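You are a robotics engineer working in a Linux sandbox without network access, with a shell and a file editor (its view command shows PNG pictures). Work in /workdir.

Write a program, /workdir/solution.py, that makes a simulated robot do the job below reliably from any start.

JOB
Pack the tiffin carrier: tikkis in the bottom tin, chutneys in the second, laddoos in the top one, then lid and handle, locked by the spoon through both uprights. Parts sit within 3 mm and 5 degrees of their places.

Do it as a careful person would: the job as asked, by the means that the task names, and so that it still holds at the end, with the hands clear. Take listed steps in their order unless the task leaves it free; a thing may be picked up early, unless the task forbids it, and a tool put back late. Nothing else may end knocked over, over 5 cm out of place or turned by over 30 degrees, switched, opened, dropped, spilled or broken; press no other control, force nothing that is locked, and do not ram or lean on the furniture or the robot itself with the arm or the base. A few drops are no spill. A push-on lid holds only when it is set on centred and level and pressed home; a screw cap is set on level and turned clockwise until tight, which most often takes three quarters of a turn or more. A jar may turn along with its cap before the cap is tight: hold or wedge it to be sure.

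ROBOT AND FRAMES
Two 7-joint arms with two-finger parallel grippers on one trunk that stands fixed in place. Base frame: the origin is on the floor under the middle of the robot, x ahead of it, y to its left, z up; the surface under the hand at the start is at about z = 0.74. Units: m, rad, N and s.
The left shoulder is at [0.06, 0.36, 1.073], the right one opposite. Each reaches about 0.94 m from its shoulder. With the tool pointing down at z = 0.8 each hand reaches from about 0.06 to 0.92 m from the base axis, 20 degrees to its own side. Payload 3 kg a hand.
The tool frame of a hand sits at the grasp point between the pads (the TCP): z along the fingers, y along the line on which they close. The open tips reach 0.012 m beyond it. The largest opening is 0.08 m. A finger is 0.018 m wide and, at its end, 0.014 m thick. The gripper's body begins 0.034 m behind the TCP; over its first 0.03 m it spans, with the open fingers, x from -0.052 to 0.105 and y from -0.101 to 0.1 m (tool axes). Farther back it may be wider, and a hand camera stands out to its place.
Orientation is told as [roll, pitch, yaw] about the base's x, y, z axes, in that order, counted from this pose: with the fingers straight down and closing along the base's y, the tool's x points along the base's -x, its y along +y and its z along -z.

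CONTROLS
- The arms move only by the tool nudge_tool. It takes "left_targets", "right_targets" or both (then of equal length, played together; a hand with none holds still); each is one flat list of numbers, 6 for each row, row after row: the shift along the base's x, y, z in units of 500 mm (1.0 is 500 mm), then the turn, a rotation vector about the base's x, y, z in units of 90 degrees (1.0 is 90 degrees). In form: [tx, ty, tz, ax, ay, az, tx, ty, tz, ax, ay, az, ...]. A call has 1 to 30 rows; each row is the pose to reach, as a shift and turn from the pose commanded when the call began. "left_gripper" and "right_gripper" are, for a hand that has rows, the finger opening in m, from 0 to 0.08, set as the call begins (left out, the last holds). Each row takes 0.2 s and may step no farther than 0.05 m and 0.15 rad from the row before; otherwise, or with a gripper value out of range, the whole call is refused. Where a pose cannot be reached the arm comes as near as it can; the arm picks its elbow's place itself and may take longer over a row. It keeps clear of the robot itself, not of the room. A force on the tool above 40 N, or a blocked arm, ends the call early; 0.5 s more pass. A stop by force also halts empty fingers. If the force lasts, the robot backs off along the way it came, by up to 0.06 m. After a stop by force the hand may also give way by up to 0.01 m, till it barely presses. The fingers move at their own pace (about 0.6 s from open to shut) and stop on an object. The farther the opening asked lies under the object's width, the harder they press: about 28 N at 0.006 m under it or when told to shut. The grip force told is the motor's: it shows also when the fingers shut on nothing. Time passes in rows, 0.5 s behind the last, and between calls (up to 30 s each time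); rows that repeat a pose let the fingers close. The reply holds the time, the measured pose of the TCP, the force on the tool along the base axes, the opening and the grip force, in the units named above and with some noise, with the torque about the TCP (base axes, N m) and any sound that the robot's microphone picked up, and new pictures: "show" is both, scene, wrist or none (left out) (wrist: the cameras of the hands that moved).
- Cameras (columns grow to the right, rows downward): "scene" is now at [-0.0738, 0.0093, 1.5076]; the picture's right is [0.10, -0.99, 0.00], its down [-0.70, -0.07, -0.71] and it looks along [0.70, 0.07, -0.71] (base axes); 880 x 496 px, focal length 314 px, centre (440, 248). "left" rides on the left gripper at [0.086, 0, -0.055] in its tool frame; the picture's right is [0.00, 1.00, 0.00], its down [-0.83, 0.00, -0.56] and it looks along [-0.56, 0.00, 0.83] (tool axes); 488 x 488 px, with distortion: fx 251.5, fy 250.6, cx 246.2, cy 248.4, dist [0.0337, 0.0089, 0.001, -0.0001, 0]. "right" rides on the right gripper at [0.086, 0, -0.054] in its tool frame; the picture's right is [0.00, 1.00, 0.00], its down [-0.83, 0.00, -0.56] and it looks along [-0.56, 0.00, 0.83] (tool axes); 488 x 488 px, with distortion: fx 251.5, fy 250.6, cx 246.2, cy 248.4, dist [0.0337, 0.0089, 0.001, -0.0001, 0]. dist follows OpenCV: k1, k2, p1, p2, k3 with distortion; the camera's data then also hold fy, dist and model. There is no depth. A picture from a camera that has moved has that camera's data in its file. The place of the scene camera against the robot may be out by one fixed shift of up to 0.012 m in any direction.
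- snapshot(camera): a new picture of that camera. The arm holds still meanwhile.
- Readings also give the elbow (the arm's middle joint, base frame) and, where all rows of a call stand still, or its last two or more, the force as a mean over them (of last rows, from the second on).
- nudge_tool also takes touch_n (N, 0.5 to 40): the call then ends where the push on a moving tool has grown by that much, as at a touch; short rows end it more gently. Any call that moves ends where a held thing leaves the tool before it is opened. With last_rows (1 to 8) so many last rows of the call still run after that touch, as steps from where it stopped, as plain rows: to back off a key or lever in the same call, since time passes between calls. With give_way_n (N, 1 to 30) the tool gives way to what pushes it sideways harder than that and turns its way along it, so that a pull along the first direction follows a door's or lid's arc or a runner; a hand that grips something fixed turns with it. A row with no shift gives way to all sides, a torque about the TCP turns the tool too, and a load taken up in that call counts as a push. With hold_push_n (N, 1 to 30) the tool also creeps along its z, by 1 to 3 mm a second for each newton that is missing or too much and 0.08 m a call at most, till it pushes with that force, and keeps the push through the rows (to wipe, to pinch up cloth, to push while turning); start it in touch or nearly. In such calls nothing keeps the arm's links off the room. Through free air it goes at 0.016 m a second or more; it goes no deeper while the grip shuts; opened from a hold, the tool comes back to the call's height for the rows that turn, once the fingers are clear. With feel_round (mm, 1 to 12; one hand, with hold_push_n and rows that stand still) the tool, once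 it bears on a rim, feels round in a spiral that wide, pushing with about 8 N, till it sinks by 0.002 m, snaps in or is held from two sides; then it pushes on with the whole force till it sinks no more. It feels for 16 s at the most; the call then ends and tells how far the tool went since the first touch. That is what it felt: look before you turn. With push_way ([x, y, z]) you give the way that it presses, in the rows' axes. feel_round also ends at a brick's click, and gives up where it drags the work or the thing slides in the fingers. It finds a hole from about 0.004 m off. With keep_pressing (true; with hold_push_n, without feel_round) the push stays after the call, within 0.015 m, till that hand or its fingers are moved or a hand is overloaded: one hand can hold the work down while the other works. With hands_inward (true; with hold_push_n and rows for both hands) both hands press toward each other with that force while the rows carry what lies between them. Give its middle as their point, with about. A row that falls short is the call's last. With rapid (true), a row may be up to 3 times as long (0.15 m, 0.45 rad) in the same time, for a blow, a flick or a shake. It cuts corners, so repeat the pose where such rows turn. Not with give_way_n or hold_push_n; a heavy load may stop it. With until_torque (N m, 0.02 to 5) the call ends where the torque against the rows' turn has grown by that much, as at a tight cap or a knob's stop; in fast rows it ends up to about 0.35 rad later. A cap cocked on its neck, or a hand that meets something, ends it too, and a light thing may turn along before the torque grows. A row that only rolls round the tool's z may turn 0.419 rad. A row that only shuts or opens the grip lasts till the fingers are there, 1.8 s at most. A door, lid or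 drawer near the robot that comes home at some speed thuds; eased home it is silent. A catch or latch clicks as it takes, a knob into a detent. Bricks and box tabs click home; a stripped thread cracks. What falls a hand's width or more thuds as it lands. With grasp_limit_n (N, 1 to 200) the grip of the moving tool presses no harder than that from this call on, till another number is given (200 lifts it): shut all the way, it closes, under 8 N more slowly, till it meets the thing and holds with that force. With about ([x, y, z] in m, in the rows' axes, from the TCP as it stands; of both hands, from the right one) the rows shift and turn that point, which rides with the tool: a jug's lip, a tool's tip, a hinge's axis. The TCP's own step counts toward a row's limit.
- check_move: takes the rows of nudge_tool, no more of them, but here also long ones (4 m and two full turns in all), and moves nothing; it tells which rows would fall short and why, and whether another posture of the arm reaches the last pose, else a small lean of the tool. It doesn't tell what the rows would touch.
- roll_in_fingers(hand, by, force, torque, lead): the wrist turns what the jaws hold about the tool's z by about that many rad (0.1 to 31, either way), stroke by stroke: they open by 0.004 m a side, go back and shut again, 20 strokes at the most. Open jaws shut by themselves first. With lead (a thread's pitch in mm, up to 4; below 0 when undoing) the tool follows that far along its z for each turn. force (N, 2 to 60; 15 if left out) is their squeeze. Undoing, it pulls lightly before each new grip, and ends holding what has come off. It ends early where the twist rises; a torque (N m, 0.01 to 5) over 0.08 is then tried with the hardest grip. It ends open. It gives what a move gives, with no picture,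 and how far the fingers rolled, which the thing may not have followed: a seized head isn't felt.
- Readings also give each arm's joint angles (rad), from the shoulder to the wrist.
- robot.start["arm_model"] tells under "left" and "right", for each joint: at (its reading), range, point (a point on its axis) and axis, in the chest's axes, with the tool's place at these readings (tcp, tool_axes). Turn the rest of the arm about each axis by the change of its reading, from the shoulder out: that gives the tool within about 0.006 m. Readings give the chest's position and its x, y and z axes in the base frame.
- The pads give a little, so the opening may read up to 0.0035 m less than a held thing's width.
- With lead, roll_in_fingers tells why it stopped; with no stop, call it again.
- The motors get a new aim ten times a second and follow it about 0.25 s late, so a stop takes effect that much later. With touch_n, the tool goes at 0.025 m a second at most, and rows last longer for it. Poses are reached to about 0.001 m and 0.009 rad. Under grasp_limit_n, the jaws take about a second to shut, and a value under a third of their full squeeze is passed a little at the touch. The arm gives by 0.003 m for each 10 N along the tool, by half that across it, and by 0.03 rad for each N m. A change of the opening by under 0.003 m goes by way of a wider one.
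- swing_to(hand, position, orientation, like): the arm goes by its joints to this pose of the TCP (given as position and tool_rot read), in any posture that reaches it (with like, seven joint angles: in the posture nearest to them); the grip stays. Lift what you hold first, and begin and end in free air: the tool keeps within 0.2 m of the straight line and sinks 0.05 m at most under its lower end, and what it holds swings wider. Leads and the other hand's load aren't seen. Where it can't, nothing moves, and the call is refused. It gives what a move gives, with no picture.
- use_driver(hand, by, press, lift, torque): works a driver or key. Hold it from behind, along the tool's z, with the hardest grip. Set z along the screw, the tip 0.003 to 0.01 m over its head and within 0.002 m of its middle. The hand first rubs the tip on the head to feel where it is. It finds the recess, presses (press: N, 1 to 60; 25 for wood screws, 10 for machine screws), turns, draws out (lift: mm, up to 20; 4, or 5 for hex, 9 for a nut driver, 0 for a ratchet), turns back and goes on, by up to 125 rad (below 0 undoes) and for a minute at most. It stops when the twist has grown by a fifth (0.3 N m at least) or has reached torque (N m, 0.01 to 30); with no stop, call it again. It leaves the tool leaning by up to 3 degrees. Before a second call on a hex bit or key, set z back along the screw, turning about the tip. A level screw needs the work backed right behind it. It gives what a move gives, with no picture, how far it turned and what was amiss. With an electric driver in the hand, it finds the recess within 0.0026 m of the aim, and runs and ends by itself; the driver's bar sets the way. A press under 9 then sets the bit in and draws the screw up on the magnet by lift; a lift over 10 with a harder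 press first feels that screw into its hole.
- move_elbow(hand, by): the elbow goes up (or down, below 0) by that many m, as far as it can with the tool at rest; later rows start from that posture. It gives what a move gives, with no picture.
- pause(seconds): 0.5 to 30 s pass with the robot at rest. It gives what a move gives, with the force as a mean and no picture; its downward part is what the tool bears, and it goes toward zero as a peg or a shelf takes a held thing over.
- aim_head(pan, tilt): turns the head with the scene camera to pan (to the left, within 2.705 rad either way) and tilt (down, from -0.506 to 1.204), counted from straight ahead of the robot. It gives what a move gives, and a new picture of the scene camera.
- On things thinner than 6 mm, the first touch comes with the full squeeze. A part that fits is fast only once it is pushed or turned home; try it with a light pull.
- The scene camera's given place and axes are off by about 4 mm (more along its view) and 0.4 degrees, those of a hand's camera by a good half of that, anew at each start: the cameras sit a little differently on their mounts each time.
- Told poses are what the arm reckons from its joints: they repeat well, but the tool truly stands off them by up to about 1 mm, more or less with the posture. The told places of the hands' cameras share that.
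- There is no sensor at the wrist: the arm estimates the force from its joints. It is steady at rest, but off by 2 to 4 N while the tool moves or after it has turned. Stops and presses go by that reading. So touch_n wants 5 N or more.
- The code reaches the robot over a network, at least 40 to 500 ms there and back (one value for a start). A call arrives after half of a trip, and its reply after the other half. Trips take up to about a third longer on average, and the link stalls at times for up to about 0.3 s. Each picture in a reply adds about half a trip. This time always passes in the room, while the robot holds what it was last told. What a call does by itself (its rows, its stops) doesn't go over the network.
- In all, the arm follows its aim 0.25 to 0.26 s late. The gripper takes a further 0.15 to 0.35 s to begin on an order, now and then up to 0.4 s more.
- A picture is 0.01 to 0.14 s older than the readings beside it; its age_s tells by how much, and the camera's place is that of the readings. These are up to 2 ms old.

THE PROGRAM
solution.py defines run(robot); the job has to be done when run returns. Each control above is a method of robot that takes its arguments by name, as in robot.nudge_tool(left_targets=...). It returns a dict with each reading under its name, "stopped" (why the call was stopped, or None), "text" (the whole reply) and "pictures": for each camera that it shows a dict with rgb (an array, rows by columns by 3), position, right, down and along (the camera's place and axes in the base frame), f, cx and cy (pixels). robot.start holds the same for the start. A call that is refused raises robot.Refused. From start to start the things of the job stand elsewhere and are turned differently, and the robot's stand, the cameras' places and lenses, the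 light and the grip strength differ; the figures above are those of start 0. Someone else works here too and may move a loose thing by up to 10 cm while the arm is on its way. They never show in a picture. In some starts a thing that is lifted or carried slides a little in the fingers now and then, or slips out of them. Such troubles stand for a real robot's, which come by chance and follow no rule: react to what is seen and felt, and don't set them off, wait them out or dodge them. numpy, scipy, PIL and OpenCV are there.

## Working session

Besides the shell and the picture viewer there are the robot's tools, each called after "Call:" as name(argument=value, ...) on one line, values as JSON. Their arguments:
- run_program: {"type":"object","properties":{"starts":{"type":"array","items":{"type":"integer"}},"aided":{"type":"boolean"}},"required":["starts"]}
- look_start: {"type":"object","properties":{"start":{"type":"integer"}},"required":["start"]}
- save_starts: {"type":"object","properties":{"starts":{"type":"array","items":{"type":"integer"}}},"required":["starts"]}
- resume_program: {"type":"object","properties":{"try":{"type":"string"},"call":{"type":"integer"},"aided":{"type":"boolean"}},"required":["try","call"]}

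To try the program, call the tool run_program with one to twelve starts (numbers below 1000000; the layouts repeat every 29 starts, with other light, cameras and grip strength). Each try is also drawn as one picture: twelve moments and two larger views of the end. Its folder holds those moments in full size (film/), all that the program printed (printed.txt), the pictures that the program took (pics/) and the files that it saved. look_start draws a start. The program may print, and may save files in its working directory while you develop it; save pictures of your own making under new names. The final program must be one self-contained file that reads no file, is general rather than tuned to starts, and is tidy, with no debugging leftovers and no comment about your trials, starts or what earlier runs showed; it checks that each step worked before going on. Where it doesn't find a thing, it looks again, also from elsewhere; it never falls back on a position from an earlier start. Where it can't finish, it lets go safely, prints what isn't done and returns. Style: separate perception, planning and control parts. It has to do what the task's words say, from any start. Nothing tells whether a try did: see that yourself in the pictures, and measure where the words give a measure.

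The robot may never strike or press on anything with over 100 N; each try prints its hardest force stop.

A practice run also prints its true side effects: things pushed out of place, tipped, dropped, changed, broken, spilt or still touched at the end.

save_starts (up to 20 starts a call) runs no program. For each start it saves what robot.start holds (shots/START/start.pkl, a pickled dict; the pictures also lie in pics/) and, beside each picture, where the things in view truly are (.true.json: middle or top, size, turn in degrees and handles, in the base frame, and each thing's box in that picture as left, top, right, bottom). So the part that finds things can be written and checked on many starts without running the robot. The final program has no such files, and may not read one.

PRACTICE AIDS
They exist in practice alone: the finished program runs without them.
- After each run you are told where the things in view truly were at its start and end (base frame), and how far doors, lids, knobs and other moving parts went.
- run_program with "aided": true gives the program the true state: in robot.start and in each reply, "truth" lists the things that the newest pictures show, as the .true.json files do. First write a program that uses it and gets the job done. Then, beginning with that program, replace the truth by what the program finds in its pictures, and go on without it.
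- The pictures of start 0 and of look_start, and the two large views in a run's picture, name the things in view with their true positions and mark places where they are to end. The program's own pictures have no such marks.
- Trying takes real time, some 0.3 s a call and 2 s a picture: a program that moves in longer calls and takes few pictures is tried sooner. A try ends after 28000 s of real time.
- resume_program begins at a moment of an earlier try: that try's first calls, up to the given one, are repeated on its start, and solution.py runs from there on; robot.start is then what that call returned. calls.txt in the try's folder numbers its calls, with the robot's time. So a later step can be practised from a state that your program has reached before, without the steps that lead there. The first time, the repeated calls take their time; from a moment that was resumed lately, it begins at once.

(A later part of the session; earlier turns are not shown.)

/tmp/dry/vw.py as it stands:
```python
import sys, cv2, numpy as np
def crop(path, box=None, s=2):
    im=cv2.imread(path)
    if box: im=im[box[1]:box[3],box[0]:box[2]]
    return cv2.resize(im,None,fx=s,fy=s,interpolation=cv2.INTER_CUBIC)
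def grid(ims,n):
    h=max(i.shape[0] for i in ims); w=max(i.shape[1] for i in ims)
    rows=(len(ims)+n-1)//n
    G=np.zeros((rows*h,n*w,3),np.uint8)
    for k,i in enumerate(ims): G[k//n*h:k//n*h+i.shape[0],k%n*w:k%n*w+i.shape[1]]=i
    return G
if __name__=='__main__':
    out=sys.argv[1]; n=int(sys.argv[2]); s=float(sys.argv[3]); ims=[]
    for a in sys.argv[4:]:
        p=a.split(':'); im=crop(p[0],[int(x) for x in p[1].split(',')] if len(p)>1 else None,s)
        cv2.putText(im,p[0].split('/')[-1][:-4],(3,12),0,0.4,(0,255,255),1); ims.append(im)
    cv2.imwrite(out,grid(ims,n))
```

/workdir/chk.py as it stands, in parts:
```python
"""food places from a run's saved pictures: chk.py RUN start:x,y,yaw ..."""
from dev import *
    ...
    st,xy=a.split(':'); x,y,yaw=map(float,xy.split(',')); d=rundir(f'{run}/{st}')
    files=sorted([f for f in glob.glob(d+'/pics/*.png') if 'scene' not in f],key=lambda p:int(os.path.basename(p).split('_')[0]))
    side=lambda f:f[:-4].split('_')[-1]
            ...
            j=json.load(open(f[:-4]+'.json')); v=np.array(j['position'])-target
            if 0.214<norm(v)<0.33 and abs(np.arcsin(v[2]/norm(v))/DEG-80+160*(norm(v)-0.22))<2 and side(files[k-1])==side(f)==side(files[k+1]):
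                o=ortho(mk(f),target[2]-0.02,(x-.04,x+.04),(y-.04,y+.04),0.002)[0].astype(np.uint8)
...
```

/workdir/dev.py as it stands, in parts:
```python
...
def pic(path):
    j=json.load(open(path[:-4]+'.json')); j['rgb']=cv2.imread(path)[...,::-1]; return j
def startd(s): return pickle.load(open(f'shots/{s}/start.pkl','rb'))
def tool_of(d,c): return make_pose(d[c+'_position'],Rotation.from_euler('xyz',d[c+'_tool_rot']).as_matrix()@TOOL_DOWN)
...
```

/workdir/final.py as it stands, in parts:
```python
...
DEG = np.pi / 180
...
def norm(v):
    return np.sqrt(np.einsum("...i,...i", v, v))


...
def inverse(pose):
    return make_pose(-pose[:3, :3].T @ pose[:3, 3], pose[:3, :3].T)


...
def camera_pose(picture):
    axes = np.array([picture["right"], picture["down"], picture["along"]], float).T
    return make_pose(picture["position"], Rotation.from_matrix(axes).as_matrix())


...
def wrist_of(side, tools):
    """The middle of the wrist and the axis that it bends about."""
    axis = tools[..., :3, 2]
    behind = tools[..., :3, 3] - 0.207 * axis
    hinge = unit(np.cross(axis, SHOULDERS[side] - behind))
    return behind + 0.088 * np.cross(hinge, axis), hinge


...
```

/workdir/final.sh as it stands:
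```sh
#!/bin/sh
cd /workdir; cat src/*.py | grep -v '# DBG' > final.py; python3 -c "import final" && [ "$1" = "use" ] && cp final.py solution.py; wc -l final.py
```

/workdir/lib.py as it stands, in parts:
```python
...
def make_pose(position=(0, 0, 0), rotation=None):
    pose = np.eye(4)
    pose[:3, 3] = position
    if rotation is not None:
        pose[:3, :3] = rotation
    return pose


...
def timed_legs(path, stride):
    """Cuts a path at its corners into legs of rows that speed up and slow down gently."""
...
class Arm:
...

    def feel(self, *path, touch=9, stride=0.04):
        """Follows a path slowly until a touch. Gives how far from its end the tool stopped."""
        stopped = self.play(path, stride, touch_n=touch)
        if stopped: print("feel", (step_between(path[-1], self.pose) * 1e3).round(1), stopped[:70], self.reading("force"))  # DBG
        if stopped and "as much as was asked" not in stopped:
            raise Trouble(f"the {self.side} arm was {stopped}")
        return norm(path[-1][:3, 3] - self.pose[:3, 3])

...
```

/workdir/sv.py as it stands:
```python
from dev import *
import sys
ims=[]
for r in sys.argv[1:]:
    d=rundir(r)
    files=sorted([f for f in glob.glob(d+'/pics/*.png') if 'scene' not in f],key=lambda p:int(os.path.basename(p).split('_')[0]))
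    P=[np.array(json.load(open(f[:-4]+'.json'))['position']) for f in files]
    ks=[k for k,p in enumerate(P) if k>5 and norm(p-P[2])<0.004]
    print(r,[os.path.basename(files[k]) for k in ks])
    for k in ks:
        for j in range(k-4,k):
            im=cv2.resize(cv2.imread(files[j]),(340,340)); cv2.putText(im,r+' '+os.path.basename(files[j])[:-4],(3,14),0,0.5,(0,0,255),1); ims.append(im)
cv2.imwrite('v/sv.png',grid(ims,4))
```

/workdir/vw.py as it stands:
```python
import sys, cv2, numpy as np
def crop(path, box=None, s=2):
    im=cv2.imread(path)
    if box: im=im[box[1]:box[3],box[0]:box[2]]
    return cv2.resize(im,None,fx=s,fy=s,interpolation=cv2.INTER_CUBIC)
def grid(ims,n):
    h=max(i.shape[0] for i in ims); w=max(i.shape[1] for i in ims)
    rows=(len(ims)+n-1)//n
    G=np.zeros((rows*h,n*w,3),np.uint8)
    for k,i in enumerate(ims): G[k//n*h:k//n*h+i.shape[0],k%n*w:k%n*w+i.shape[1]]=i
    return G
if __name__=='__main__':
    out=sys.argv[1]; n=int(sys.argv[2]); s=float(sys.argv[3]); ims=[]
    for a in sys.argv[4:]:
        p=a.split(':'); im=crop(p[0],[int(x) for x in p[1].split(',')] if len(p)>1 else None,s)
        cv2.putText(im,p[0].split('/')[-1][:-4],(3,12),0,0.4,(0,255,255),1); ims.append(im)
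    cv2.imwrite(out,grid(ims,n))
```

View /workdir/v/a.png

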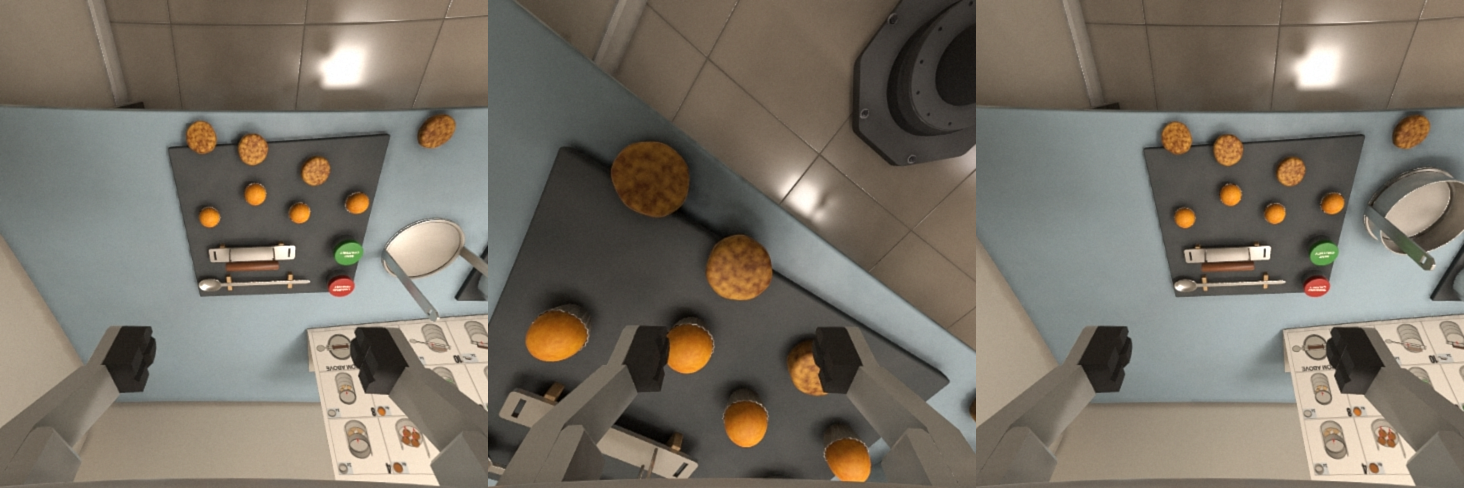

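```bash
cd /workdir && cp solution.py final_v1.py && printf 'def run(robot):\n    print({k: v for k, v in robot.start.items() if k.startswith("right") or k == "stopped"})\n' > solution.py; grep -n "^LYING\|^FLAT\|^STANDING" src/*.py; grep -n "^def follow" -A26 src/40_find.py; grep -n "def rest" -A22 src/40_find.py;  grep -n "def lay_flat" -A8 src/40_find.py; grep -n "^def spread_of" -A5 src/*.py
```

```text
src/40_find.py:102:FLAT = spread_of(height=1e-5, tilt=1e-5)
src/40_find.py:103:STANDING = spread_of(height=0.0005, tilt=0.01, yaw=0.05)
src/40_find.py:104:STANDING_FLAT = spread_of(height=0.0004, tilt=0.002, yaw=0.05)
src/40_find.py:105:LYING = spread_of(height=0.0002, tilt=0.001, yaw=0.001)
266:def follow(thing, views, blockers, spread, shaded=False):
267-    """Finds a thing again near where it was. Tells whether it is there."""
268-    shape, faint = thing.shape, thing.shape is FRAME_TOP
269-    if shape in CHUTNEYS and tilt_of(thing.pose) > 150 * DEG:
270-        shape = UPTURNED_POT
271-    views = [view.tinted(shape.tint) for view in views]
272-    model = shape.far_edges if shaded else shape.edges
273-    grid = pose_grid(thing.pose, x=(spread[0], 0.0015), y=(spread[1], 0.0015),
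274-                     rz=(spread[5] * (shape.name == "frame"), 0.015))
275-    starts = distinct(rank_poses(model, grid, views, blockers=blockers), 3 if faint else 1, 0.002)
276-    fit = max((fit_edges(model, start, views, spread, blockers=blockers)
277-               for start in [thing.pose, *starts]),
278-              key=lambda fit: fit.merit() - 20 * faint * flat_distance(fit.pose, thing.pose))
279-    print("follow", thing.shape.name, (step_between(thing.pose, fit.pose) * 1e3).round(1), round(fit.support, 2), fit.count)  # DBG
280-    if fit.support < (0.28 if faint else 0.4) or fit.count < 12:
281-        return False
282-    thing.pose = fit.pose
283-    return True
284-
285-
286-def fit_in_hand(shape, in_hand, tool, views, blockers=()):
287-    """Where a held thing is in the tool frame, or None if the views don't show it there."""
288-    back, views = inverse(in_hand), [view.tinted(shape.tint) for view in views]
289-    if shape.tint:
290-        spread = [2e-5, 2e-4, 5e-4, 1e-3, 1e-3, 1e-3]
291-        grid = [shifted(tool, -sag * Z) for sag in [0, *ticks(-0.004, 0.012, 0.001)]]
292-    elif shape is SPOON:
481:    def rest(self, thing):
482-        """Levels a thing's pose where the thing must be lying flat on what is under it."""
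483-        shape = thing.shape
484-        if shape.tint:
485-            floors = self.floor_z(thing.position + revolved([(0, 0), (shape.radius - 0.003, 0)]))
486-            if (floors[0] == floors.max()
487-                    and abs(thing.position[2] - floors[0] - shape.height / 2) < 0.005
488-                    and tilt_of(thing.pose) < (40 if shape is LADDOO else 24) * DEG):
489-                self.lay_flat(thing)
490-        elif tilt_of(thing.pose) < 3 * DEG and shape is not SPOON:
491-            z = min((TABLE_Z, MAT_Z, REST_Z), key=lambda z: abs(z - thing.position[2]))
492-            thing.pose = levelled(thing.pose, z if abs(z - thing.position[2]) < 0.003 else None)
493-
494-    def menu(self):
495-        return MENU[len(self.stack) - 1]
496-
497-    def lacking(self):
498-        """The kinds of food of which the top tin has too few."""
499-        packed = [food.shape for food in self.packed]
500-        return [shape for shape, places in self.menu().items() if packed.count(shape) < len(places)]
501-
502-    def tin_floor(self):
503-        """The pose of the top tin's floor, with the frame's axes."""
478:    def lay_flat(self, food):
479-        food.pose = levelled(food.pose, self.floor_z(food.position) + food.shape.height / 2)
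480-
481-    def rest(self, thing):
482-        """Levels a thing's pose where the thing must be lying flat on what is under it."""
483-        shape = thing.shape
484-        if shape.tint:
485-            floors = self.floor_z(thing.position + revolved([(0, 0), (shape.radius - 0.003, 0)]))
486-            if (floors[0] == floors.max()
src/40_find.py:98:def spread_of(shift=0.01, height=0.005, tilt=0.1, yaw=0.2):
src/40_find.py-99-    return [shift, shift, height, tilt, tilt, yaw]
src/40_find.py-100-
src/40_find.py-101-
src/40_find.py-102-FLAT = spread_of(height=1e-5, tilt=1e-5)
src/40_find.py-103-STANDING = spread_of(height=0.0005, tilt=0.01, yaw=0.05)
```

Call:
resume_program(try="041_start303", call=63)

```text
start 303: the program ran to its end; ended at 143 s after 0 calls; force stops 0; side effects: none; picture: runs/042_start303/film.png
truly, at the start (base frame, m): tiffin frame middle [0.755, 0.015, 0.824], turned -86.0 degrees; tiffin tin middle [0.64, 0.202, 0.776], turned -89.0 degrees; tiffin tin middle [0.631, 0.431, 0.776], turned -121.0 degrees; tiffin tin middle [0.805, 0.205, 0.776], turned -89.0 degrees; shallow tiffin lid middle [0.881, 0.396, 0.76], turned -152.0 degrees; fried tikki middle [0.542, -0.052, 0.748], turned 48.0 degrees; laddoo middle [0.643, -0.144, 0.768], turned -123.0 degrees; fried tikki middle [0.593, -0.217, 0.76], turned -129.0 degrees; laddoo middle [0.661, -0.235, 0.768], turned -87.0 degrees; fried tikki middle [0.561, -0.314, 0.76], turned -66.0 degrees; laddoo middle [0.628, -0.31, 0.768], turned -81.0 degrees; fried tikki middle [0.547, -0.389, 0.756], turned 125.0 degrees; laddoo middle [0.67, -0.386, 0.768], turned -87.0 degrees; mint chutney middle [0.735, -0.14, 0.768], turned -87.0 degrees; tamarind chutney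 middle [0.817, -0.136, 0.768], turned -87.0 degrees; carrying handle middle [0.748, -0.313, 0.787], turned -87.0 degrees
truly, at the end (base frame, m): tiffin frame middle [0.665, 0.0, 0.824], turned -89.0 degrees; tiffin tin middle [0.665, -0.001, 0.767], turned -146.0 degrees; tiffin tin middle [0.631, 0.431, 0.776], turned -121.0 degrees; tiffin tin middle [0.805, 0.205, 0.776], turned -89.0 degrees; shallow tiffin lid middle [0.881, 0.396, 0.76], turned -152.0 degrees; fried tikki middle [0.542, -0.052, 0.748], turned 48.0 degrees; laddoo middle [0.643, -0.144, 0.768], turned -123.0 degrees; fried tikki middle [0.593, -0.217, 0.76], turned -129.0 degrees; laddoo middle [0.661, -0.235, 0.768], turned -87.0 degrees; fried tikki middle [0.561, -0.314, 0.76], turned -66.0 degrees; laddoo middle [0.628, -0.31, 0.768], turned -81.0 degrees; fried tikki middle [0.547, -0.389, 0.756], turned 125.0 degrees; laddoo middle [0.67, -0.386, 0.768], turned -87.0 degrees; mint chutney middle [0.735, -0.14, 0.768], turned -87.0 degrees; tamarind chutney middle [0.817, -0.136, 0.768], turned -87.0 degrees; carrying handle middle [0.748, -0.313, 0.787], turned -87.0 degrees
{'stopped': None, 'right_position': [0.5628, -0.3143, 0.8066], 'right_tool_rot': [0.002, 0.244, 0.625], 'right_force': [-2.5, 2.7, 1.4], 'right_wrist_torque': [-0.25, -0.36, 0.13], 'right_width': 0.059, 'right_finger_force': 0.2, 'right_joint angles': [0.246, 0.436, -0.126, 2.213, -0.094, 0.714, -0.421], 'right_elbow': [0.264, -0.319, 1.325], "right joints allow a turn about the tool's z of": [3.142, -3.84]}
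```

Call:
resume_program(try="041_start303", call=64)

```text
start 303: the program ran to its end; ended at 146 s after 0 calls; force stops 1, the hardest at 40 N; side effects: none; picture: runs/043_start303/film.png
truly, at the start (base frame, m): tiffin frame middle [0.755, 0.015, 0.824], turned -86.0 degrees; tiffin tin middle [0.64, 0.202, 0.776], turned -89.0 degrees; tiffin tin middle [0.631, 0.431, 0.776], turned -121.0 degrees; tiffin tin middle [0.805, 0.205, 0.776], turned -89.0 degrees; shallow tiffin lid middle [0.881, 0.396, 0.76], turned -152.0 degrees; fried tikki middle [0.542, -0.052, 0.748], turned 48.0 degrees; laddoo middle [0.643, -0.144, 0.768], turned -123.0 degrees; fried tikki middle [0.593, -0.217, 0.76], turned -129.0 degrees; laddoo middle [0.661, -0.235, 0.768], turned -87.0 degrees; fried tikki middle [0.561, -0.314, 0.76], turned -66.0 degrees; laddoo middle [0.628, -0.31, 0.768], turned -81.0 degrees; fried tikki middle [0.547, -0.389, 0.756], turned 125.0 degrees; laddoo middle [0.67, -0.386, 0.768], turned -87.0 degrees; mint chutney middle [0.735, -0.14, 0.768], turned -87.0 degrees; tamarind chutney middle [0.817, -0.136, 0.768], turned -87.0 degrees; carrying handle middle [0.748, -0.313, 0.787], turned -87.0 degrees
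truly, at the end (base frame, m): tiffin frame middle [0.665, 0.0, 0.824], turned -89.0 degrees; tiffin tin middle [0.665, -0.001, 0.767], turned -146.0 degrees; tiffin tin middle [0.631, 0.431, 0.776], turned -121.0 degrees; tiffin tin middle [0.805, 0.205, 0.776], turned -89.0 degrees; shallow tiffin lid middle [0.881, 0.396, 0.76], turned -152.0 degrees; fried tikki middle [0.542, -0.052, 0.748], turned 48.0 degrees; laddoo middle [0.643, -0.144, 0.768], turned -123.0 degrees; fried tikki middle [0.593, -0.217, 0.76], turned -129.0 degrees; laddoo middle [0.661, -0.235, 0.768], turned -87.0 degrees; fried tikki middle [0.561, -0.314, 0.76], turned -66.0 degrees; laddoo middle [0.628, -0.31, 0.768], turned -81.0 degrees; fried tikki middle [0.547, -0.389, 0.756], turned 125.0 degrees; laddoo middle [0.67, -0.386, 0.768], turned -87.0 degrees; mint chutney middle [0.735, -0.14, 0.768], turned -87.0 degrees; tamarind chutney middle [0.817, -0.136, 0.768], turned -87.0 degrees; locking spoon middle [0.822, -0.308, 0.763], turned -87.0 degrees
{'stopped': 'stopped in row 3 (right hand): the force on the tool passed its limit at 40 N (the readings are from after the stop); the commanded pose is now the measured one', 'right_position': [0.5629, -0.3138, 0.7665], 'right_tool_rot': [0.0, 0.244, 0.625], 'right_force': [-0.1, -1.3, 1.7], 'right_wrist_torque': [0.23, -0.05, -0.14], 'right_width': 0.059, 'right_finger_force': 0.2, 'right_joint angles': [0.241, 0.534, -0.119, 2.19, -0.091, 0.637, -0.415], 'right_elbow': [0.287, -0.314, 1.303], "right joints allow a turn about the tool's z of": [3.142, -3.84]}
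```

```bash
cd /workdir && cp final_v1.py solution.py && cmp solution.py final.py && echo restored
```

```text
restored
```

```bash
cd /workdir && sed -i 's/def feel(self, \*path, touch=9, stride=0.04):/def feel(self, *path, touch=9, stride=0.005):/' src/60_control.py && ./build.sh && ./final.sh use && diff final_v1.py solution.py; python3 fake.py 13 | head -1 | cut -c1-120; python3 - <<'E'
from lib import *
a=make_pose((0,0,0.04)); b=make_pose()
print([round(p[2,3]*1e3,1) for l in timed_legs([a,b],0.005) for p in l])
E
```

```text
2534 final.py
1881c1881
<     def feel(self, *path, touch=9, stride=0.04):
---
>     def feel(self, *path, touch=9, stride=0.005):
13 271 calls 94s frame [ 0.666 -0.   ] left [] short [] lim [1.68 0.43 1.93 0.52 1.83 0.51 0.47] sw 30 elbow -0.43 wrist
[np.float64(38.3), np.float64(35.0), np.float64(30.0), np.float64(25.0), np.float64(20.0), np.float64(15.0), np.float64(10.0), np.float64(5.0), np.float64(1.7), np.float64(0.0)]
```

Call:
run_program(starts=[311,312,313,314,315,292])

```text
start 311: the program ran to its end; ended at 1398 s after 559 calls; force stops 0; side effects: none; picture: runs/044_start311/film.png
truly, at the start (base frame, m): tiffin frame middle [0.832, 0.174, 0.824], turned 159.0 degrees; tiffin tin middle [0.635, 0.365, 0.776], turned -91.0 degrees; tiffin tin middle [0.647, 0.57, 0.776], turned -11.0 degrees; tiffin tin middle [0.8, 0.361, 0.776], turned -91.0 degrees; shallow tiffin lid middle [0.863, 0.599, 0.761], turned 22.0 degrees; fried tikki middle [0.595, 0.118, 0.748], turned 159.0 degrees; laddoo middle [0.67, 0.031, 0.768], turned 94.0 degrees; fried tikki middle [0.535, -0.077, 0.754], turned -111.0 degrees; laddoo middle [0.663, -0.077, 0.768], turned -88.0 degrees; fried tikki middle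 [0.593, -0.156, 0.76], turned 12.0 degrees; laddoo middle [0.666, -0.153, 0.768], turned -88.0 degrees; fried tikki middle [0.596, -0.232, 0.76], turned 62.0 degrees; laddoo middle [0.669, -0.229, 0.768], turned -88.0 degrees; mint chutney middle [0.739, 0.015, 0.768], turned -88.0 degrees; tamarind chutney middle [0.877, 0.016, 0.764], turned 148.0 degrees; carrying handle middle [0.748, -0.157, 0.787], turned -88.0 degrees
truly, at the end (base frame, m): tiffin frame middle [0.609, 0.119, 0.824], turned -106.0 degrees; tiffin tin middle [0.61, 0.118, 0.851], turned -153.0 degrees; tiffin tin middle [0.611, 0.118, 0.767], turned -117.0 degrees; tiffin tin middle [0.61, 0.117, 0.809], turned -173.0 degrees; shallow tiffin lid middle [0.61, 0.118, 0.878], turned 4.0 degrees; carrying handle middle [0.61, 0.119, 0.91], turned -106.0 degrees; locking spoon middle [0.603, 0.097, 0.889], turned -105.0 degrees; food board middle [0.711, -0.114, 0.752], turned -88.0 degrees
Trouble: the tikki is not in the fingers
Trouble: the carrier has moved
Trouble: the lid lies amiss in the fingers
The carrier is packed and locked.

start 312: the program ran to its end; ended at 1221 s after 511 calls; force stops 0; side effects: none; picture: runs/044_start312/film.png
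truly, at the start (base frame, m): tiffin frame middle [0.803, 0.12, 0.824], turned -143.0 degrees; tiffin tin middle [0.639, 0.322, 0.776], turned -91.0 degrees; tiffin tin middle [0.614, 0.532, 0.776], turned 161.0 degrees; tiffin tin middle [0.804, 0.32, 0.776], turned -91.0 degrees; shallow tiffin lid middle [0.827, 0.504, 0.761], turned -55.0 degrees; fried tikki middle [0.579, 0.065, 0.748], turned -64.0 degrees; laddoo middle [0.679, -0.067, 0.768], turned 126.0 degrees; fried tikki middle [0.596, -0.128, 0.76], turned -42.0 degrees; laddoo middle [0.669, -0.131, 0.768], turned -92.0 degrees; fried tikki middle [0.592, -0.204, 0.76], turned 8.0 degrees; laddoo middle [0.665, -0.207, 0.768], turned -92.0 degrees; fried tikki middle [0.553, -0.268, 0.76], turned 85.0 degrees; laddoo middle [0.662, -0.283, 0.768], turned -92.0 degrees; mint chutney middle [0.751, -0.081, 0.768], turned 114.0 degrees; tamarind chutney middle [0.833, -0.047, 0.768], turned -92.0 degrees; carrying handle middle [0.747, -0.217, 0.787], turned -92.0 degrees
truly, at the end (base frame, m): tiffin frame middle [0.609, 0.086, 0.824], turned -90.0 degrees; tiffin tin middle [0.611, 0.086, 0.809], turned 179.0 degrees; tiffin tin middle [0.61, 0.086, 0.767], turned 69.0 degrees; tiffin tin middle [0.61, 0.086, 0.851], turned -137.0 degrees; shallow tiffin lid middle [0.609, 0.087, 0.878], turned -55.0 degrees; carrying handle middle [0.609, 0.086, 0.91], turned -90.0 degrees; locking spoon middle [0.609, 0.063, 0.889], turned -89.0 degrees; food board middle [0.714, -0.171, 0.752], turned -92.0 degrees
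Trouble: the frame is not in the fingers
Trouble: the tin lies amiss in the fingers
Trouble while making safe: the left arm was stopped in row 3 (left hand): the held thing left the tool; the commanded pose is now the measured one
Trouble: the left arm was stopped in row 14 (left hand): the held thing left the tool; the commanded pose is now the measured one
The carrier is packed and locked.

start 313: the program ran to its end; ended at 898 s after 418 calls; force stops 0; side effects: none; picture: runs/044_start313/film.png
truly, at the start (base frame, m): tiffin frame middle [0.738, 0.039, 0.824], turned 84.0 degrees; tiffin tin middle [0.606, 0.215, 0.776], turned -90.0 degrees; tiffin tin middle [0.607, 0.38, 0.776], turned -90.0 degrees; tiffin tin middle [0.771, 0.214, 0.776], turned -90.0 degrees; shallow tiffin lid middle [0.792, 0.444, 0.761], turned -96.0 degrees; fried tikki middle [0.595, -0.146, 0.76], turned -90.0 degrees; laddoo middle [0.668, -0.146, 0.768], turned -90.0 degrees; fried tikki middle [0.563, -0.226, 0.76], turned 96.0 degrees; laddoo middle [0.668, -0.222, 0.768], turned -90.0 degrees; fried tikki middle [0.542, -0.303, 0.755], turned 4.0 degrees; laddoo middle [0.668, -0.298, 0.768], turned -90.0 degrees; fried tikki middle [0.569, -0.38, 0.76], turned 50.0 degrees; laddoo middle [0.674, -0.362, 0.768], turned -19.0 degrees; mint chutney middle [0.752, -0.176, 0.768], turned 148.0 degrees; tamarind chutney middle [0.852, -0.085, 0.765], turned -178.0 degrees; carrying handle middle [0.75, -0.305, 0.787], turned -90.0 degrees
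truly, at the end (base frame, m): tiffin frame middle [0.658, 0.0, 0.824], turned 90.0 degrees; tiffin tin middle [0.659, 0.0, 0.767], turned -146.0 degrees; tiffin tin middle [0.659, 0.0, 0.851], turned -156.0 degrees; tiffin tin middle [0.659, 0.0, 0.809], turned -151.0 degrees; shallow tiffin lid middle [0.659, 0.001, 0.878], turned -136.0 degrees; carrying handle middle [0.659, 0.0, 0.91], turned -90.0 degrees; locking spoon middle [0.659, -0.024, 0.889], turned -91.0 degrees; tin board middle [0.689, 0.297, 0.746], turned -90.0 degrees; food board middle [0.715, -0.26, 0.752], turned -90.0 degrees
The carrier is packed and locked.

start 314: the program ran to its end; ended at 1051 s after 468 calls; force stops 0; side effects: none; picture: runs/044_start314/film.png
truly, at the start (base frame, m): tiffin frame middle [0.747, 0.128, 0.824], turned -107.0 degrees; tiffin tin middle [0.636, 0.331, 0.776], turned -85.0 degrees; tiffin tin middle [0.605, 0.545, 0.776], turned -29.0 degrees; tiffin tin middle [0.8, 0.344, 0.776], turned -85.0 degrees; shallow tiffin lid middle [0.804, 0.601, 0.759], turned 145.0 degrees; fried tikki middle [0.612, 0.069, 0.748], turned -40.0 degrees; laddoo middle [0.662, -0.031, 0.768], turned -145.0 degrees; fried tikki middle [0.593, -0.134, 0.76], turned -63.0 degrees; laddoo middle [0.661, -0.146, 0.768], turned -83.0 degrees; fried tikki middle [0.598, -0.23, 0.76], turned 17.0 degrees; laddoo middle [0.662, -0.197, 0.768], turned 106.0 degrees; fried tikki middle [0.571, -0.308, 0.76], turned -146.0 degrees; laddoo middle [0.679, -0.297, 0.768], turned -83.0 degrees; mint chutney middle [0.726, -0.023, 0.768], turned 98.0 degrees; tamarind chutney middle [0.83, -0.038, 0.768], turned -171.0 degrees; carrying handle middle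 [0.753, -0.218, 0.787], turned -83.0 degrees
truly, at the end (base frame, m): tiffin frame middle [0.616, 0.064, 0.824], turned -90.0 degrees; tiffin tin middle [0.617, 0.064, 0.809], turned -155.0 degrees; tiffin tin middle [0.616, 0.064, 0.767], turned -120.0 degrees; tiffin tin middle [0.616, 0.064, 0.851], turned -149.0 degrees; shallow tiffin lid middle [0.617, 0.064, 0.878], turned 144.0 degrees; carrying handle middle [0.617, 0.064, 0.91], turned -90.0 degrees; locking spoon middle [0.616, 0.04, 0.889], turned -90.0 degrees; food board middle [0.712, -0.178, 0.752], turned -83.0 degrees
Trouble: the right arm was stopped in row 13 (right hand): the held thing left the tool; the commanded pose is now the measured one
Trouble: the right arm was stopped in row 7 (right hand): the held thing left the tool; the commanded pose is now the measured one
The carrier is packed and locked.

start 315: the program ran to its end; ended at 1248 s after 510 calls; force stops 0; side effects: none; picture: runs/044_start315/film.png
truly, at the start (base frame, m): tiffin frame middle [0.615, 0.131, 0.824], turned -174.0 degrees; tiffin tin middle [0.61, 0.312, 0.776], turned -92.0 degrees; tiffin tin middle [0.607, 0.495, 0.776], turned -82.0 degrees; tiffin tin middle [0.775, 0.306, 0.776], turned -92.0 degrees; shallow tiffin lid middle [0.782, 0.471, 0.761], turned -92.0 degrees; fried tikki middle [0.578, 0.013, 0.757], turned 177.0 degrees; laddoo middle [0.667, 0.034, 0.757], turned 169.0 degrees; fried tikki middle [0.562, -0.105, 0.76], turned -7.0 degrees; laddoo middle [0.668, -0.122, 0.768], turned -90.0 degrees; fried tikki middle [0.589, -0.178, 0.76], turned -141.0 degrees; laddoo middle [0.668, -0.198, 0.768], turned -90.0 degrees; fried tikki middle [0.595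, -0.274, 0.76], turned 60.0 degrees; laddoo middle [0.674, -0.258, 0.768], turned -109.0 degrees; mint chutney middle [0.778, -0.004, 0.768], turned -75.0 degrees; tamarind chutney middle [0.856, -0.022, 0.768], turned -166.0 degrees; carrying handle middle [0.75, -0.205, 0.787], turned -90.0 degrees
truly, at the end (base frame, m): tiffin frame middle [0.608, 0.115, 0.824], turned -90.0 degrees; tiffin tin middle [0.609, 0.115, 0.851], turned -128.0 degrees; tiffin tin middle [0.609, 0.115, 0.809], turned -167.0 degrees; tiffin tin middle [0.609, 0.116, 0.767], turned -162.0 degrees; shallow tiffin lid middle [0.608, 0.115, 0.878], turned -136.0 degrees; carrying handle middle [0.608, 0.116, 0.91], turned -90.0 degrees; locking spoon middle [0.608, 0.092, 0.889], turned -90.0 degrees; food board middle [0.715, -0.16, 0.752], turned -90.0 degrees; tin board middle [0.696, 0.391, 0.746], turned -92.0 degrees
Trouble: the right arm was stopped in row 14 (right hand): the held thing left the tool; the commanded pose is now the measured one
Trouble: the right arm was stopped in row 10 (right hand): the held thing left the tool; the commanded pose is now the measured one
The carrier is packed and locked.

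start 292: the program ran to its end; ended at 981 s after 472 calls; force stops 0; side effects: none; picture: runs/044_start292/film.png
truly, at the start (base frame, m): tiffin frame middle [0.801, 0.116, 0.824], turned -7.0 degrees; tiffin tin middle [0.678, 0.321, 0.776], turned -92.0 degrees; tiffin tin middle [0.662, 0.578, 0.774], turned -20.0 degrees; tiffin tin middle [0.861, 0.309, 0.776], turned -141.0 degrees; shallow tiffin lid middle [0.88, 0.506, 0.761], turned -69.0 degrees; fried tikki middle [0.662, 0.016, 0.757], turned 101.0 degrees; laddoo middle [0.709, -0.066, 0.768], turned -14.0 degrees; fried tikki middle [0.653, -0.13, 0.76], turned 165.0 degrees; laddoo middle [0.718, -0.121, 0.768], turned -92.0 degrees; fried tikki middle [0.643, -0.195, 0.76], turned 8.0 degrees; laddoo middle [0.716, -0.197, 0.768], turned -92.0 degrees; fried tikki middle [0.585, -0.292, 0.754], turned -124.0 degrees; laddoo middle [0.706, -0.252, 0.768], turned -9.0 degrees; mint chutney middle [0.8, -0.034, 0.768], turned -92.0 degrees; tamarind chutney middle [0.881, -0.036, 0.768], turned -92.0 degrees; carrying handle middle [0.797, -0.207, 0.787], turned -92.0 degrees
truly, at the end (base frame, m): tiffin frame middle [0.651, 0.147, 0.824], turned 90.0 degrees; tiffin tin middle [0.651, 0.148, 0.809], turned -105.0 degrees; tiffin tin middle [0.651, 0.148, 0.767], turned -114.0 degrees; tiffin tin middle [0.652, 0.147, 0.851], turned -126.0 degrees; shallow tiffin lid middle [0.651, 0.147, 0.878], turned -58.0 degrees; carrying handle middle [0.652, 0.147, 0.91], turned -90.0 degrees; locking spoon middle [0.652, 0.123, 0.889], turned -90.0 degrees; food board middle [0.764, -0.161, 0.752], turned -92.0 degrees
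Trouble: the left arm was stopped in row 5 (left hand): the held thing left the tool; the commanded pose is now the measured one
The carrier is packed and locked.
```

```bash
cd /workdir && cmp final.py solution.py && cp solution.py final_v2.py; python3 - <<'E'
s=open('chk.py').read()
s=s.replace("0.214<norm(v)<0.33 and abs(np.arcsin(v[2]/norm(v))/DEG-80+160*(norm(v)-0.22))<2","any(abs(norm(v)-0.22-0.02*n)<0.006 and abs(np.arcsin(v[2]/norm(v))/DEG-80+3.2*n)<2 for n in (0,1))")
open('chk.py','w').write(s)
E
python3 chk.py 44 311:.609,.119,74 312:.609,.086,90 313:.658,0,90 314:.616,.064,90 315:.608,.115,90 292:.651,.147,90; sed -i 's/range(k-4,k)/range(k-2,k+2)/; s/(340,340)/(240,240)/; s/grid(ims,4)/grid(ims,8)/' sv.py; python3 sv.py 44/311 44/312 44/314 44/315 44/292
```

```text
311 [8.8, 9.2, 10.1, 11.0] [0.3, 1.0] [0.8, 1.3, 1.8, 0.4]
312 [1.2, 0.7, 1.0, 1.4] [0.7, 0.8] [0.8, 0.8, 0.6, 1.1]
313 [0.7, 0.5, 1.2, 0.9] [0.6, 0.6] [1.7, 1.3, 2.4, 0.5]
314 [0.8, 0.2, 2.2, 1.4] [0.9, 0.6] [1.2, 0.9, 0.7, 1.5]
315 [0.0, 1.2, 1.1, 1.2] [0.9, 0.3] [0.2, 0.2, 0.4, 1.1]
292 [1.4, 0.7, 1.9, 1.0] [1.6, 1.2] [1.3, 1.3, 1.3, 1.5]
44/311 ['146_left.png', '306_left.png', '482_left.png']
44/312 ['056_left.png', '215_left.png', '278_left.png']
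44/314 ['039_left.png', '159_left.png']
44/315 ['117_left.png', '230_left.png']
44/292 ['107_left.png']
```

View /workdir/v/food44.png

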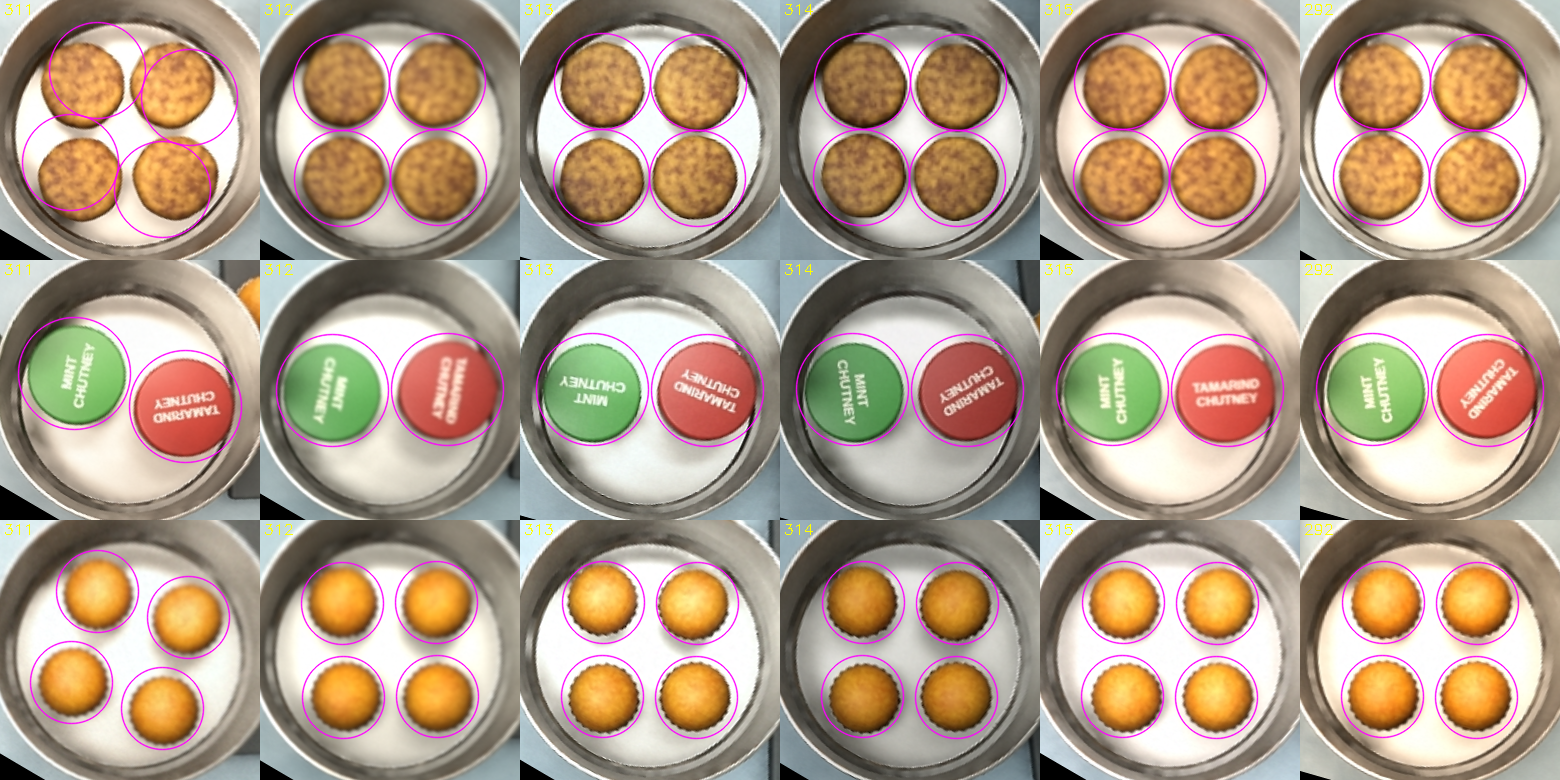

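View /workdir/v/sv.png

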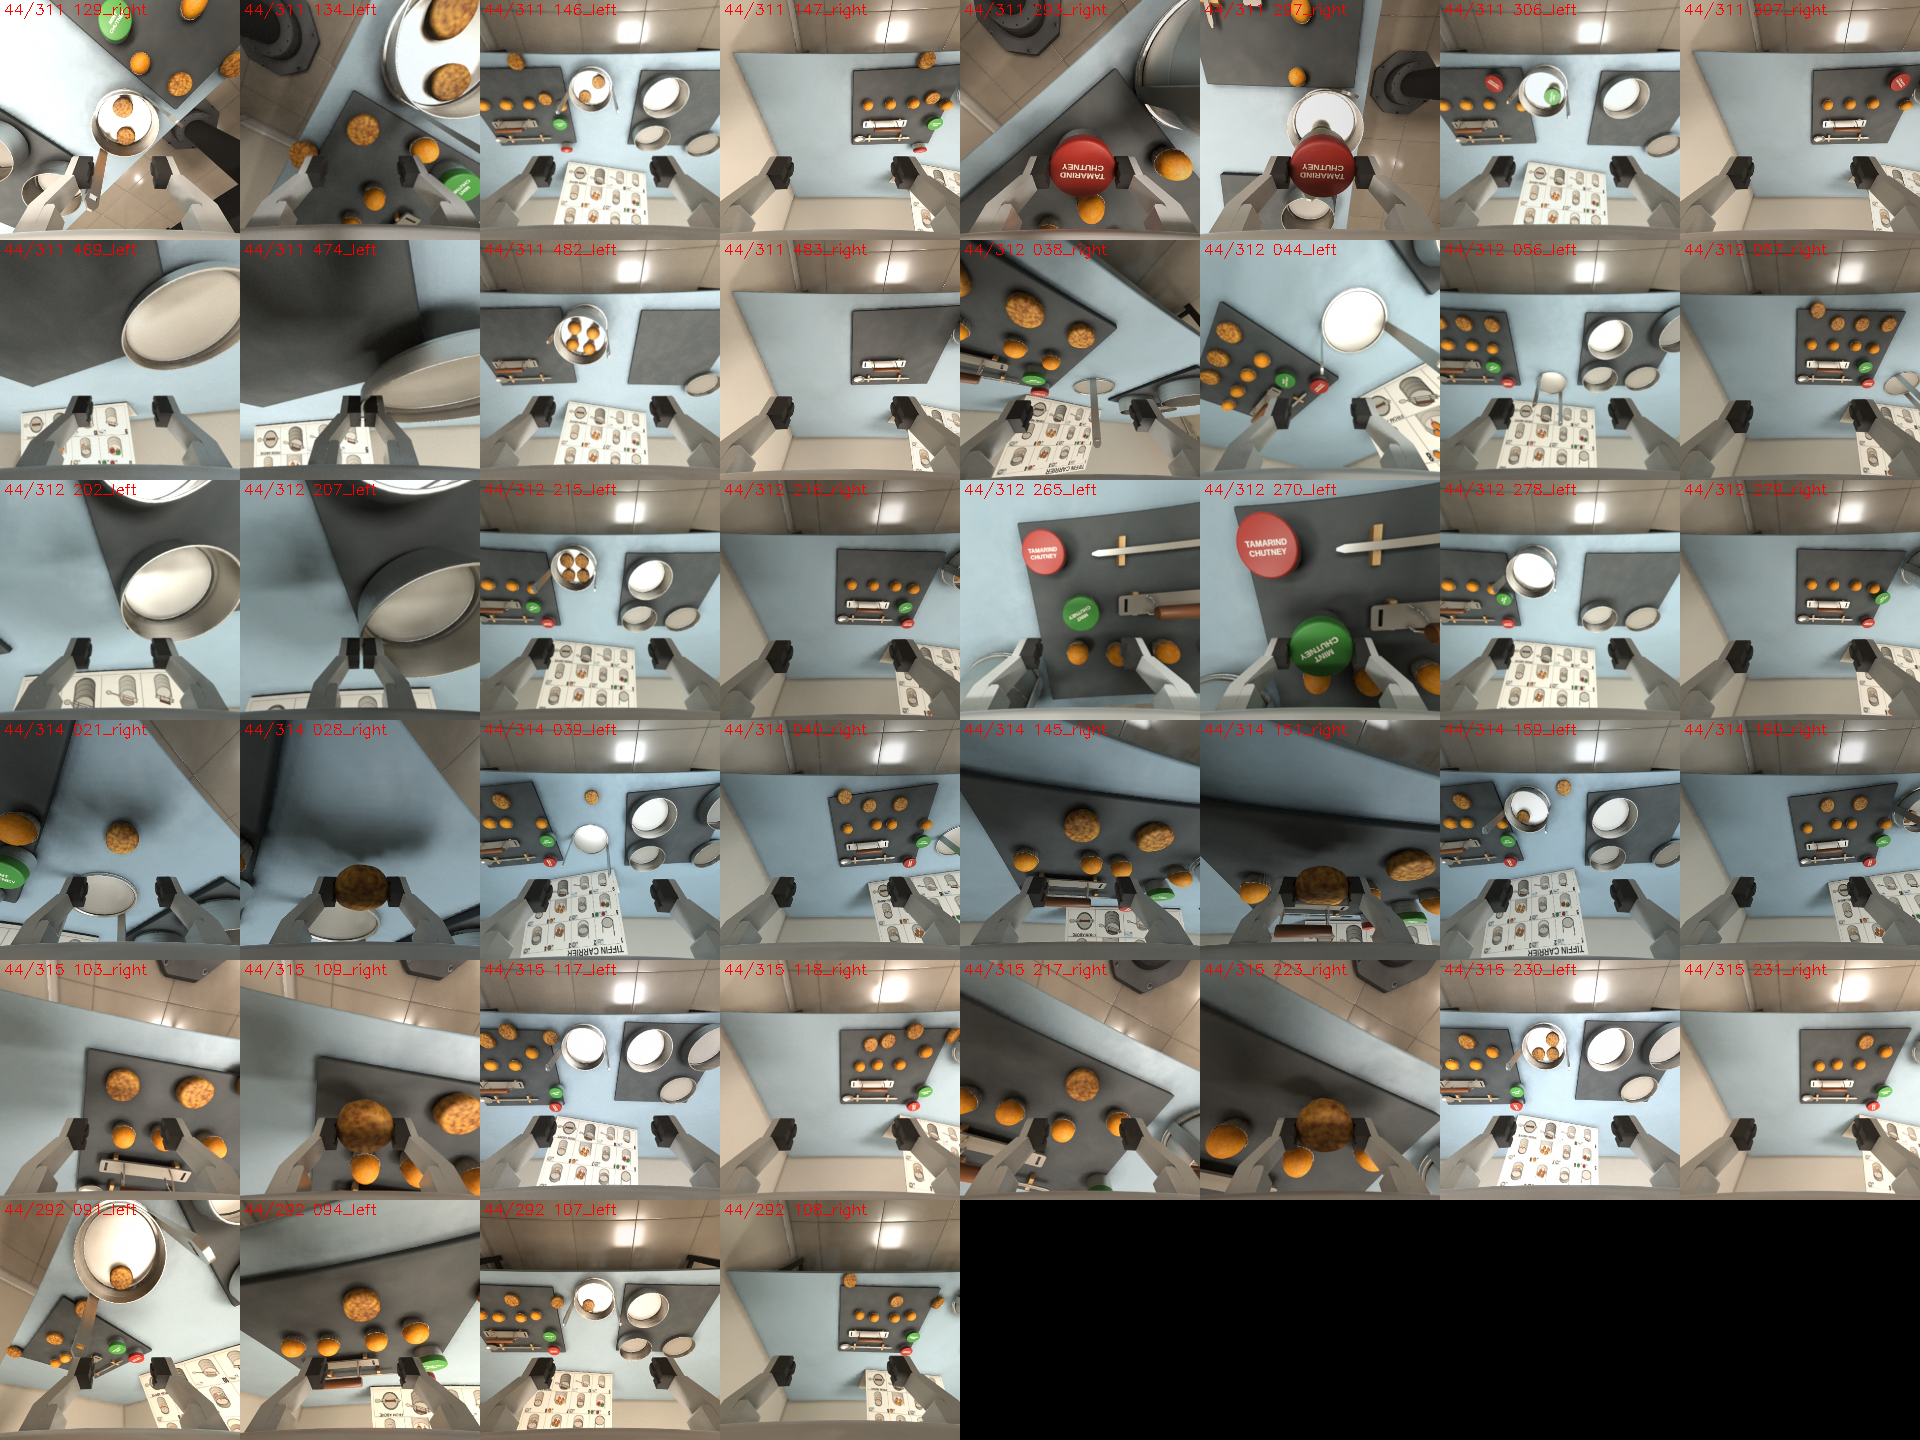

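```bash
cd /workdir && cp v/food44.png v/food44_all.png; python3 chk.py 44 311:.609,.125,90; python3 - <<'E'
from dev import *
d0=startd(1); d='runs/044_start311'
fs=[f for f in sorted(glob.glob(d+'/pics/*.png')) if 245<=int(os.path.basename(f)[:3])<=298]
ims=[]
for f in fs:
    c=f[:-4].split('_')[-1]; mount=inverse(tool_of(d0,c))@camera_pose(d0['pictures'][c]); T=camera_pose(pic(f))@inverse(mount)
    print(os.path.basename(f),T[:3,3].round(3),T[:3,2].round(2),T[:3,1].round(2),wrist_of(c,T)[0].round(3))
    im=cv2.resize(cv2.imread(f),(320,320)); cv2.putText(im,os.path.basename(f)[:-4],(3,14),0,0.5,(0,0,255),1); ims.append(im)
cv2.imwrite('v/a.png',grid(ims,4))
E
```

```text
311 [0.5, 0.8, 0.7, 1.6] [9.4, 8.7] [8.4, 10.4, 8.5, 9.3]
246_left.png [0.544 0.17  0.992] [ 0.12 -0.06 -0.99] [ 0.42  0.91 -0.  ] [0.437 0.215 1.184]
248_left.png [0.663 0.124 0.948] [ 0.  0. -1.] [0.26 0.97 0.  ] [0.581 0.155 1.155]
250_left.png [0.551 0.106 1.033] [ 0.48  0.22 -0.85] [-0.42  0.91 -0.  ] [0.385 0.112 1.185]
254_left.png [0.736 0.014 0.861] [ 0.21 -0.01 -0.98] [-0.03 -1.    0.  ] [0.618 0.059 1.047]
259_left.png [0.735 0.015 0.815] [ 0.2  -0.   -0.98] [-0.03 -1.   -0.  ] [0.618 0.059 1.002]
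261_left.png [0.617 0.162 0.958] [-0.    0.21 -0.98] [ 1. -0. -0.] [0.535 0.151 1.167]
267_left.png [0.616 0.163 0.958] [-0.    0.21 -0.98] [ 1.    0.01 -0.  ] [0.535 0.152 1.167]
269_left.png [0.88  0.026 0.852] [ 0.54 -0.28 -0.79] [-0.29 -0.95  0.14] [0.7   0.105 0.963]
274_left.png [0.878 0.017 0.809] [ 0.54 -0.28 -0.79] [-0.29 -0.95  0.14] [0.699 0.096 0.92 ]
276_left.png [ 0.585 -0.037  0.825] [ 0.44  0.75 -0.5 ] [ 0.87 -0.5   0.  ] [ 0.432 -0.138  0.955]
280_left.png [ 0.585 -0.038  0.859] [ 0.43  0.75 -0.5 ] [ 0.87 -0.5  -0.  ] [ 0.431 -0.138  0.987]
283_left.png [ 0.554 -0.012  0.915] [ 0.5  -0.29 -0.82] [ 0.5   0.86 -0.  ] [0.398 0.097 1.035]
288_right.png [ 0.59  -0.034  0.86 ] [-0.24  0.2  -0.95] [0.62 0.78 0.  ] [ 0.563 -0.115  1.068]
293_right.png [ 0.59  -0.034  0.816] [-0.24  0.19 -0.95] [ 0.63  0.78 -0.  ] [ 0.562 -0.114  1.024]
297_right.png [0.618 0.107 0.957] [ 0.02 -0.31 -0.95] [-1.   -0.06  0.  ] [0.548 0.116 1.171]
```

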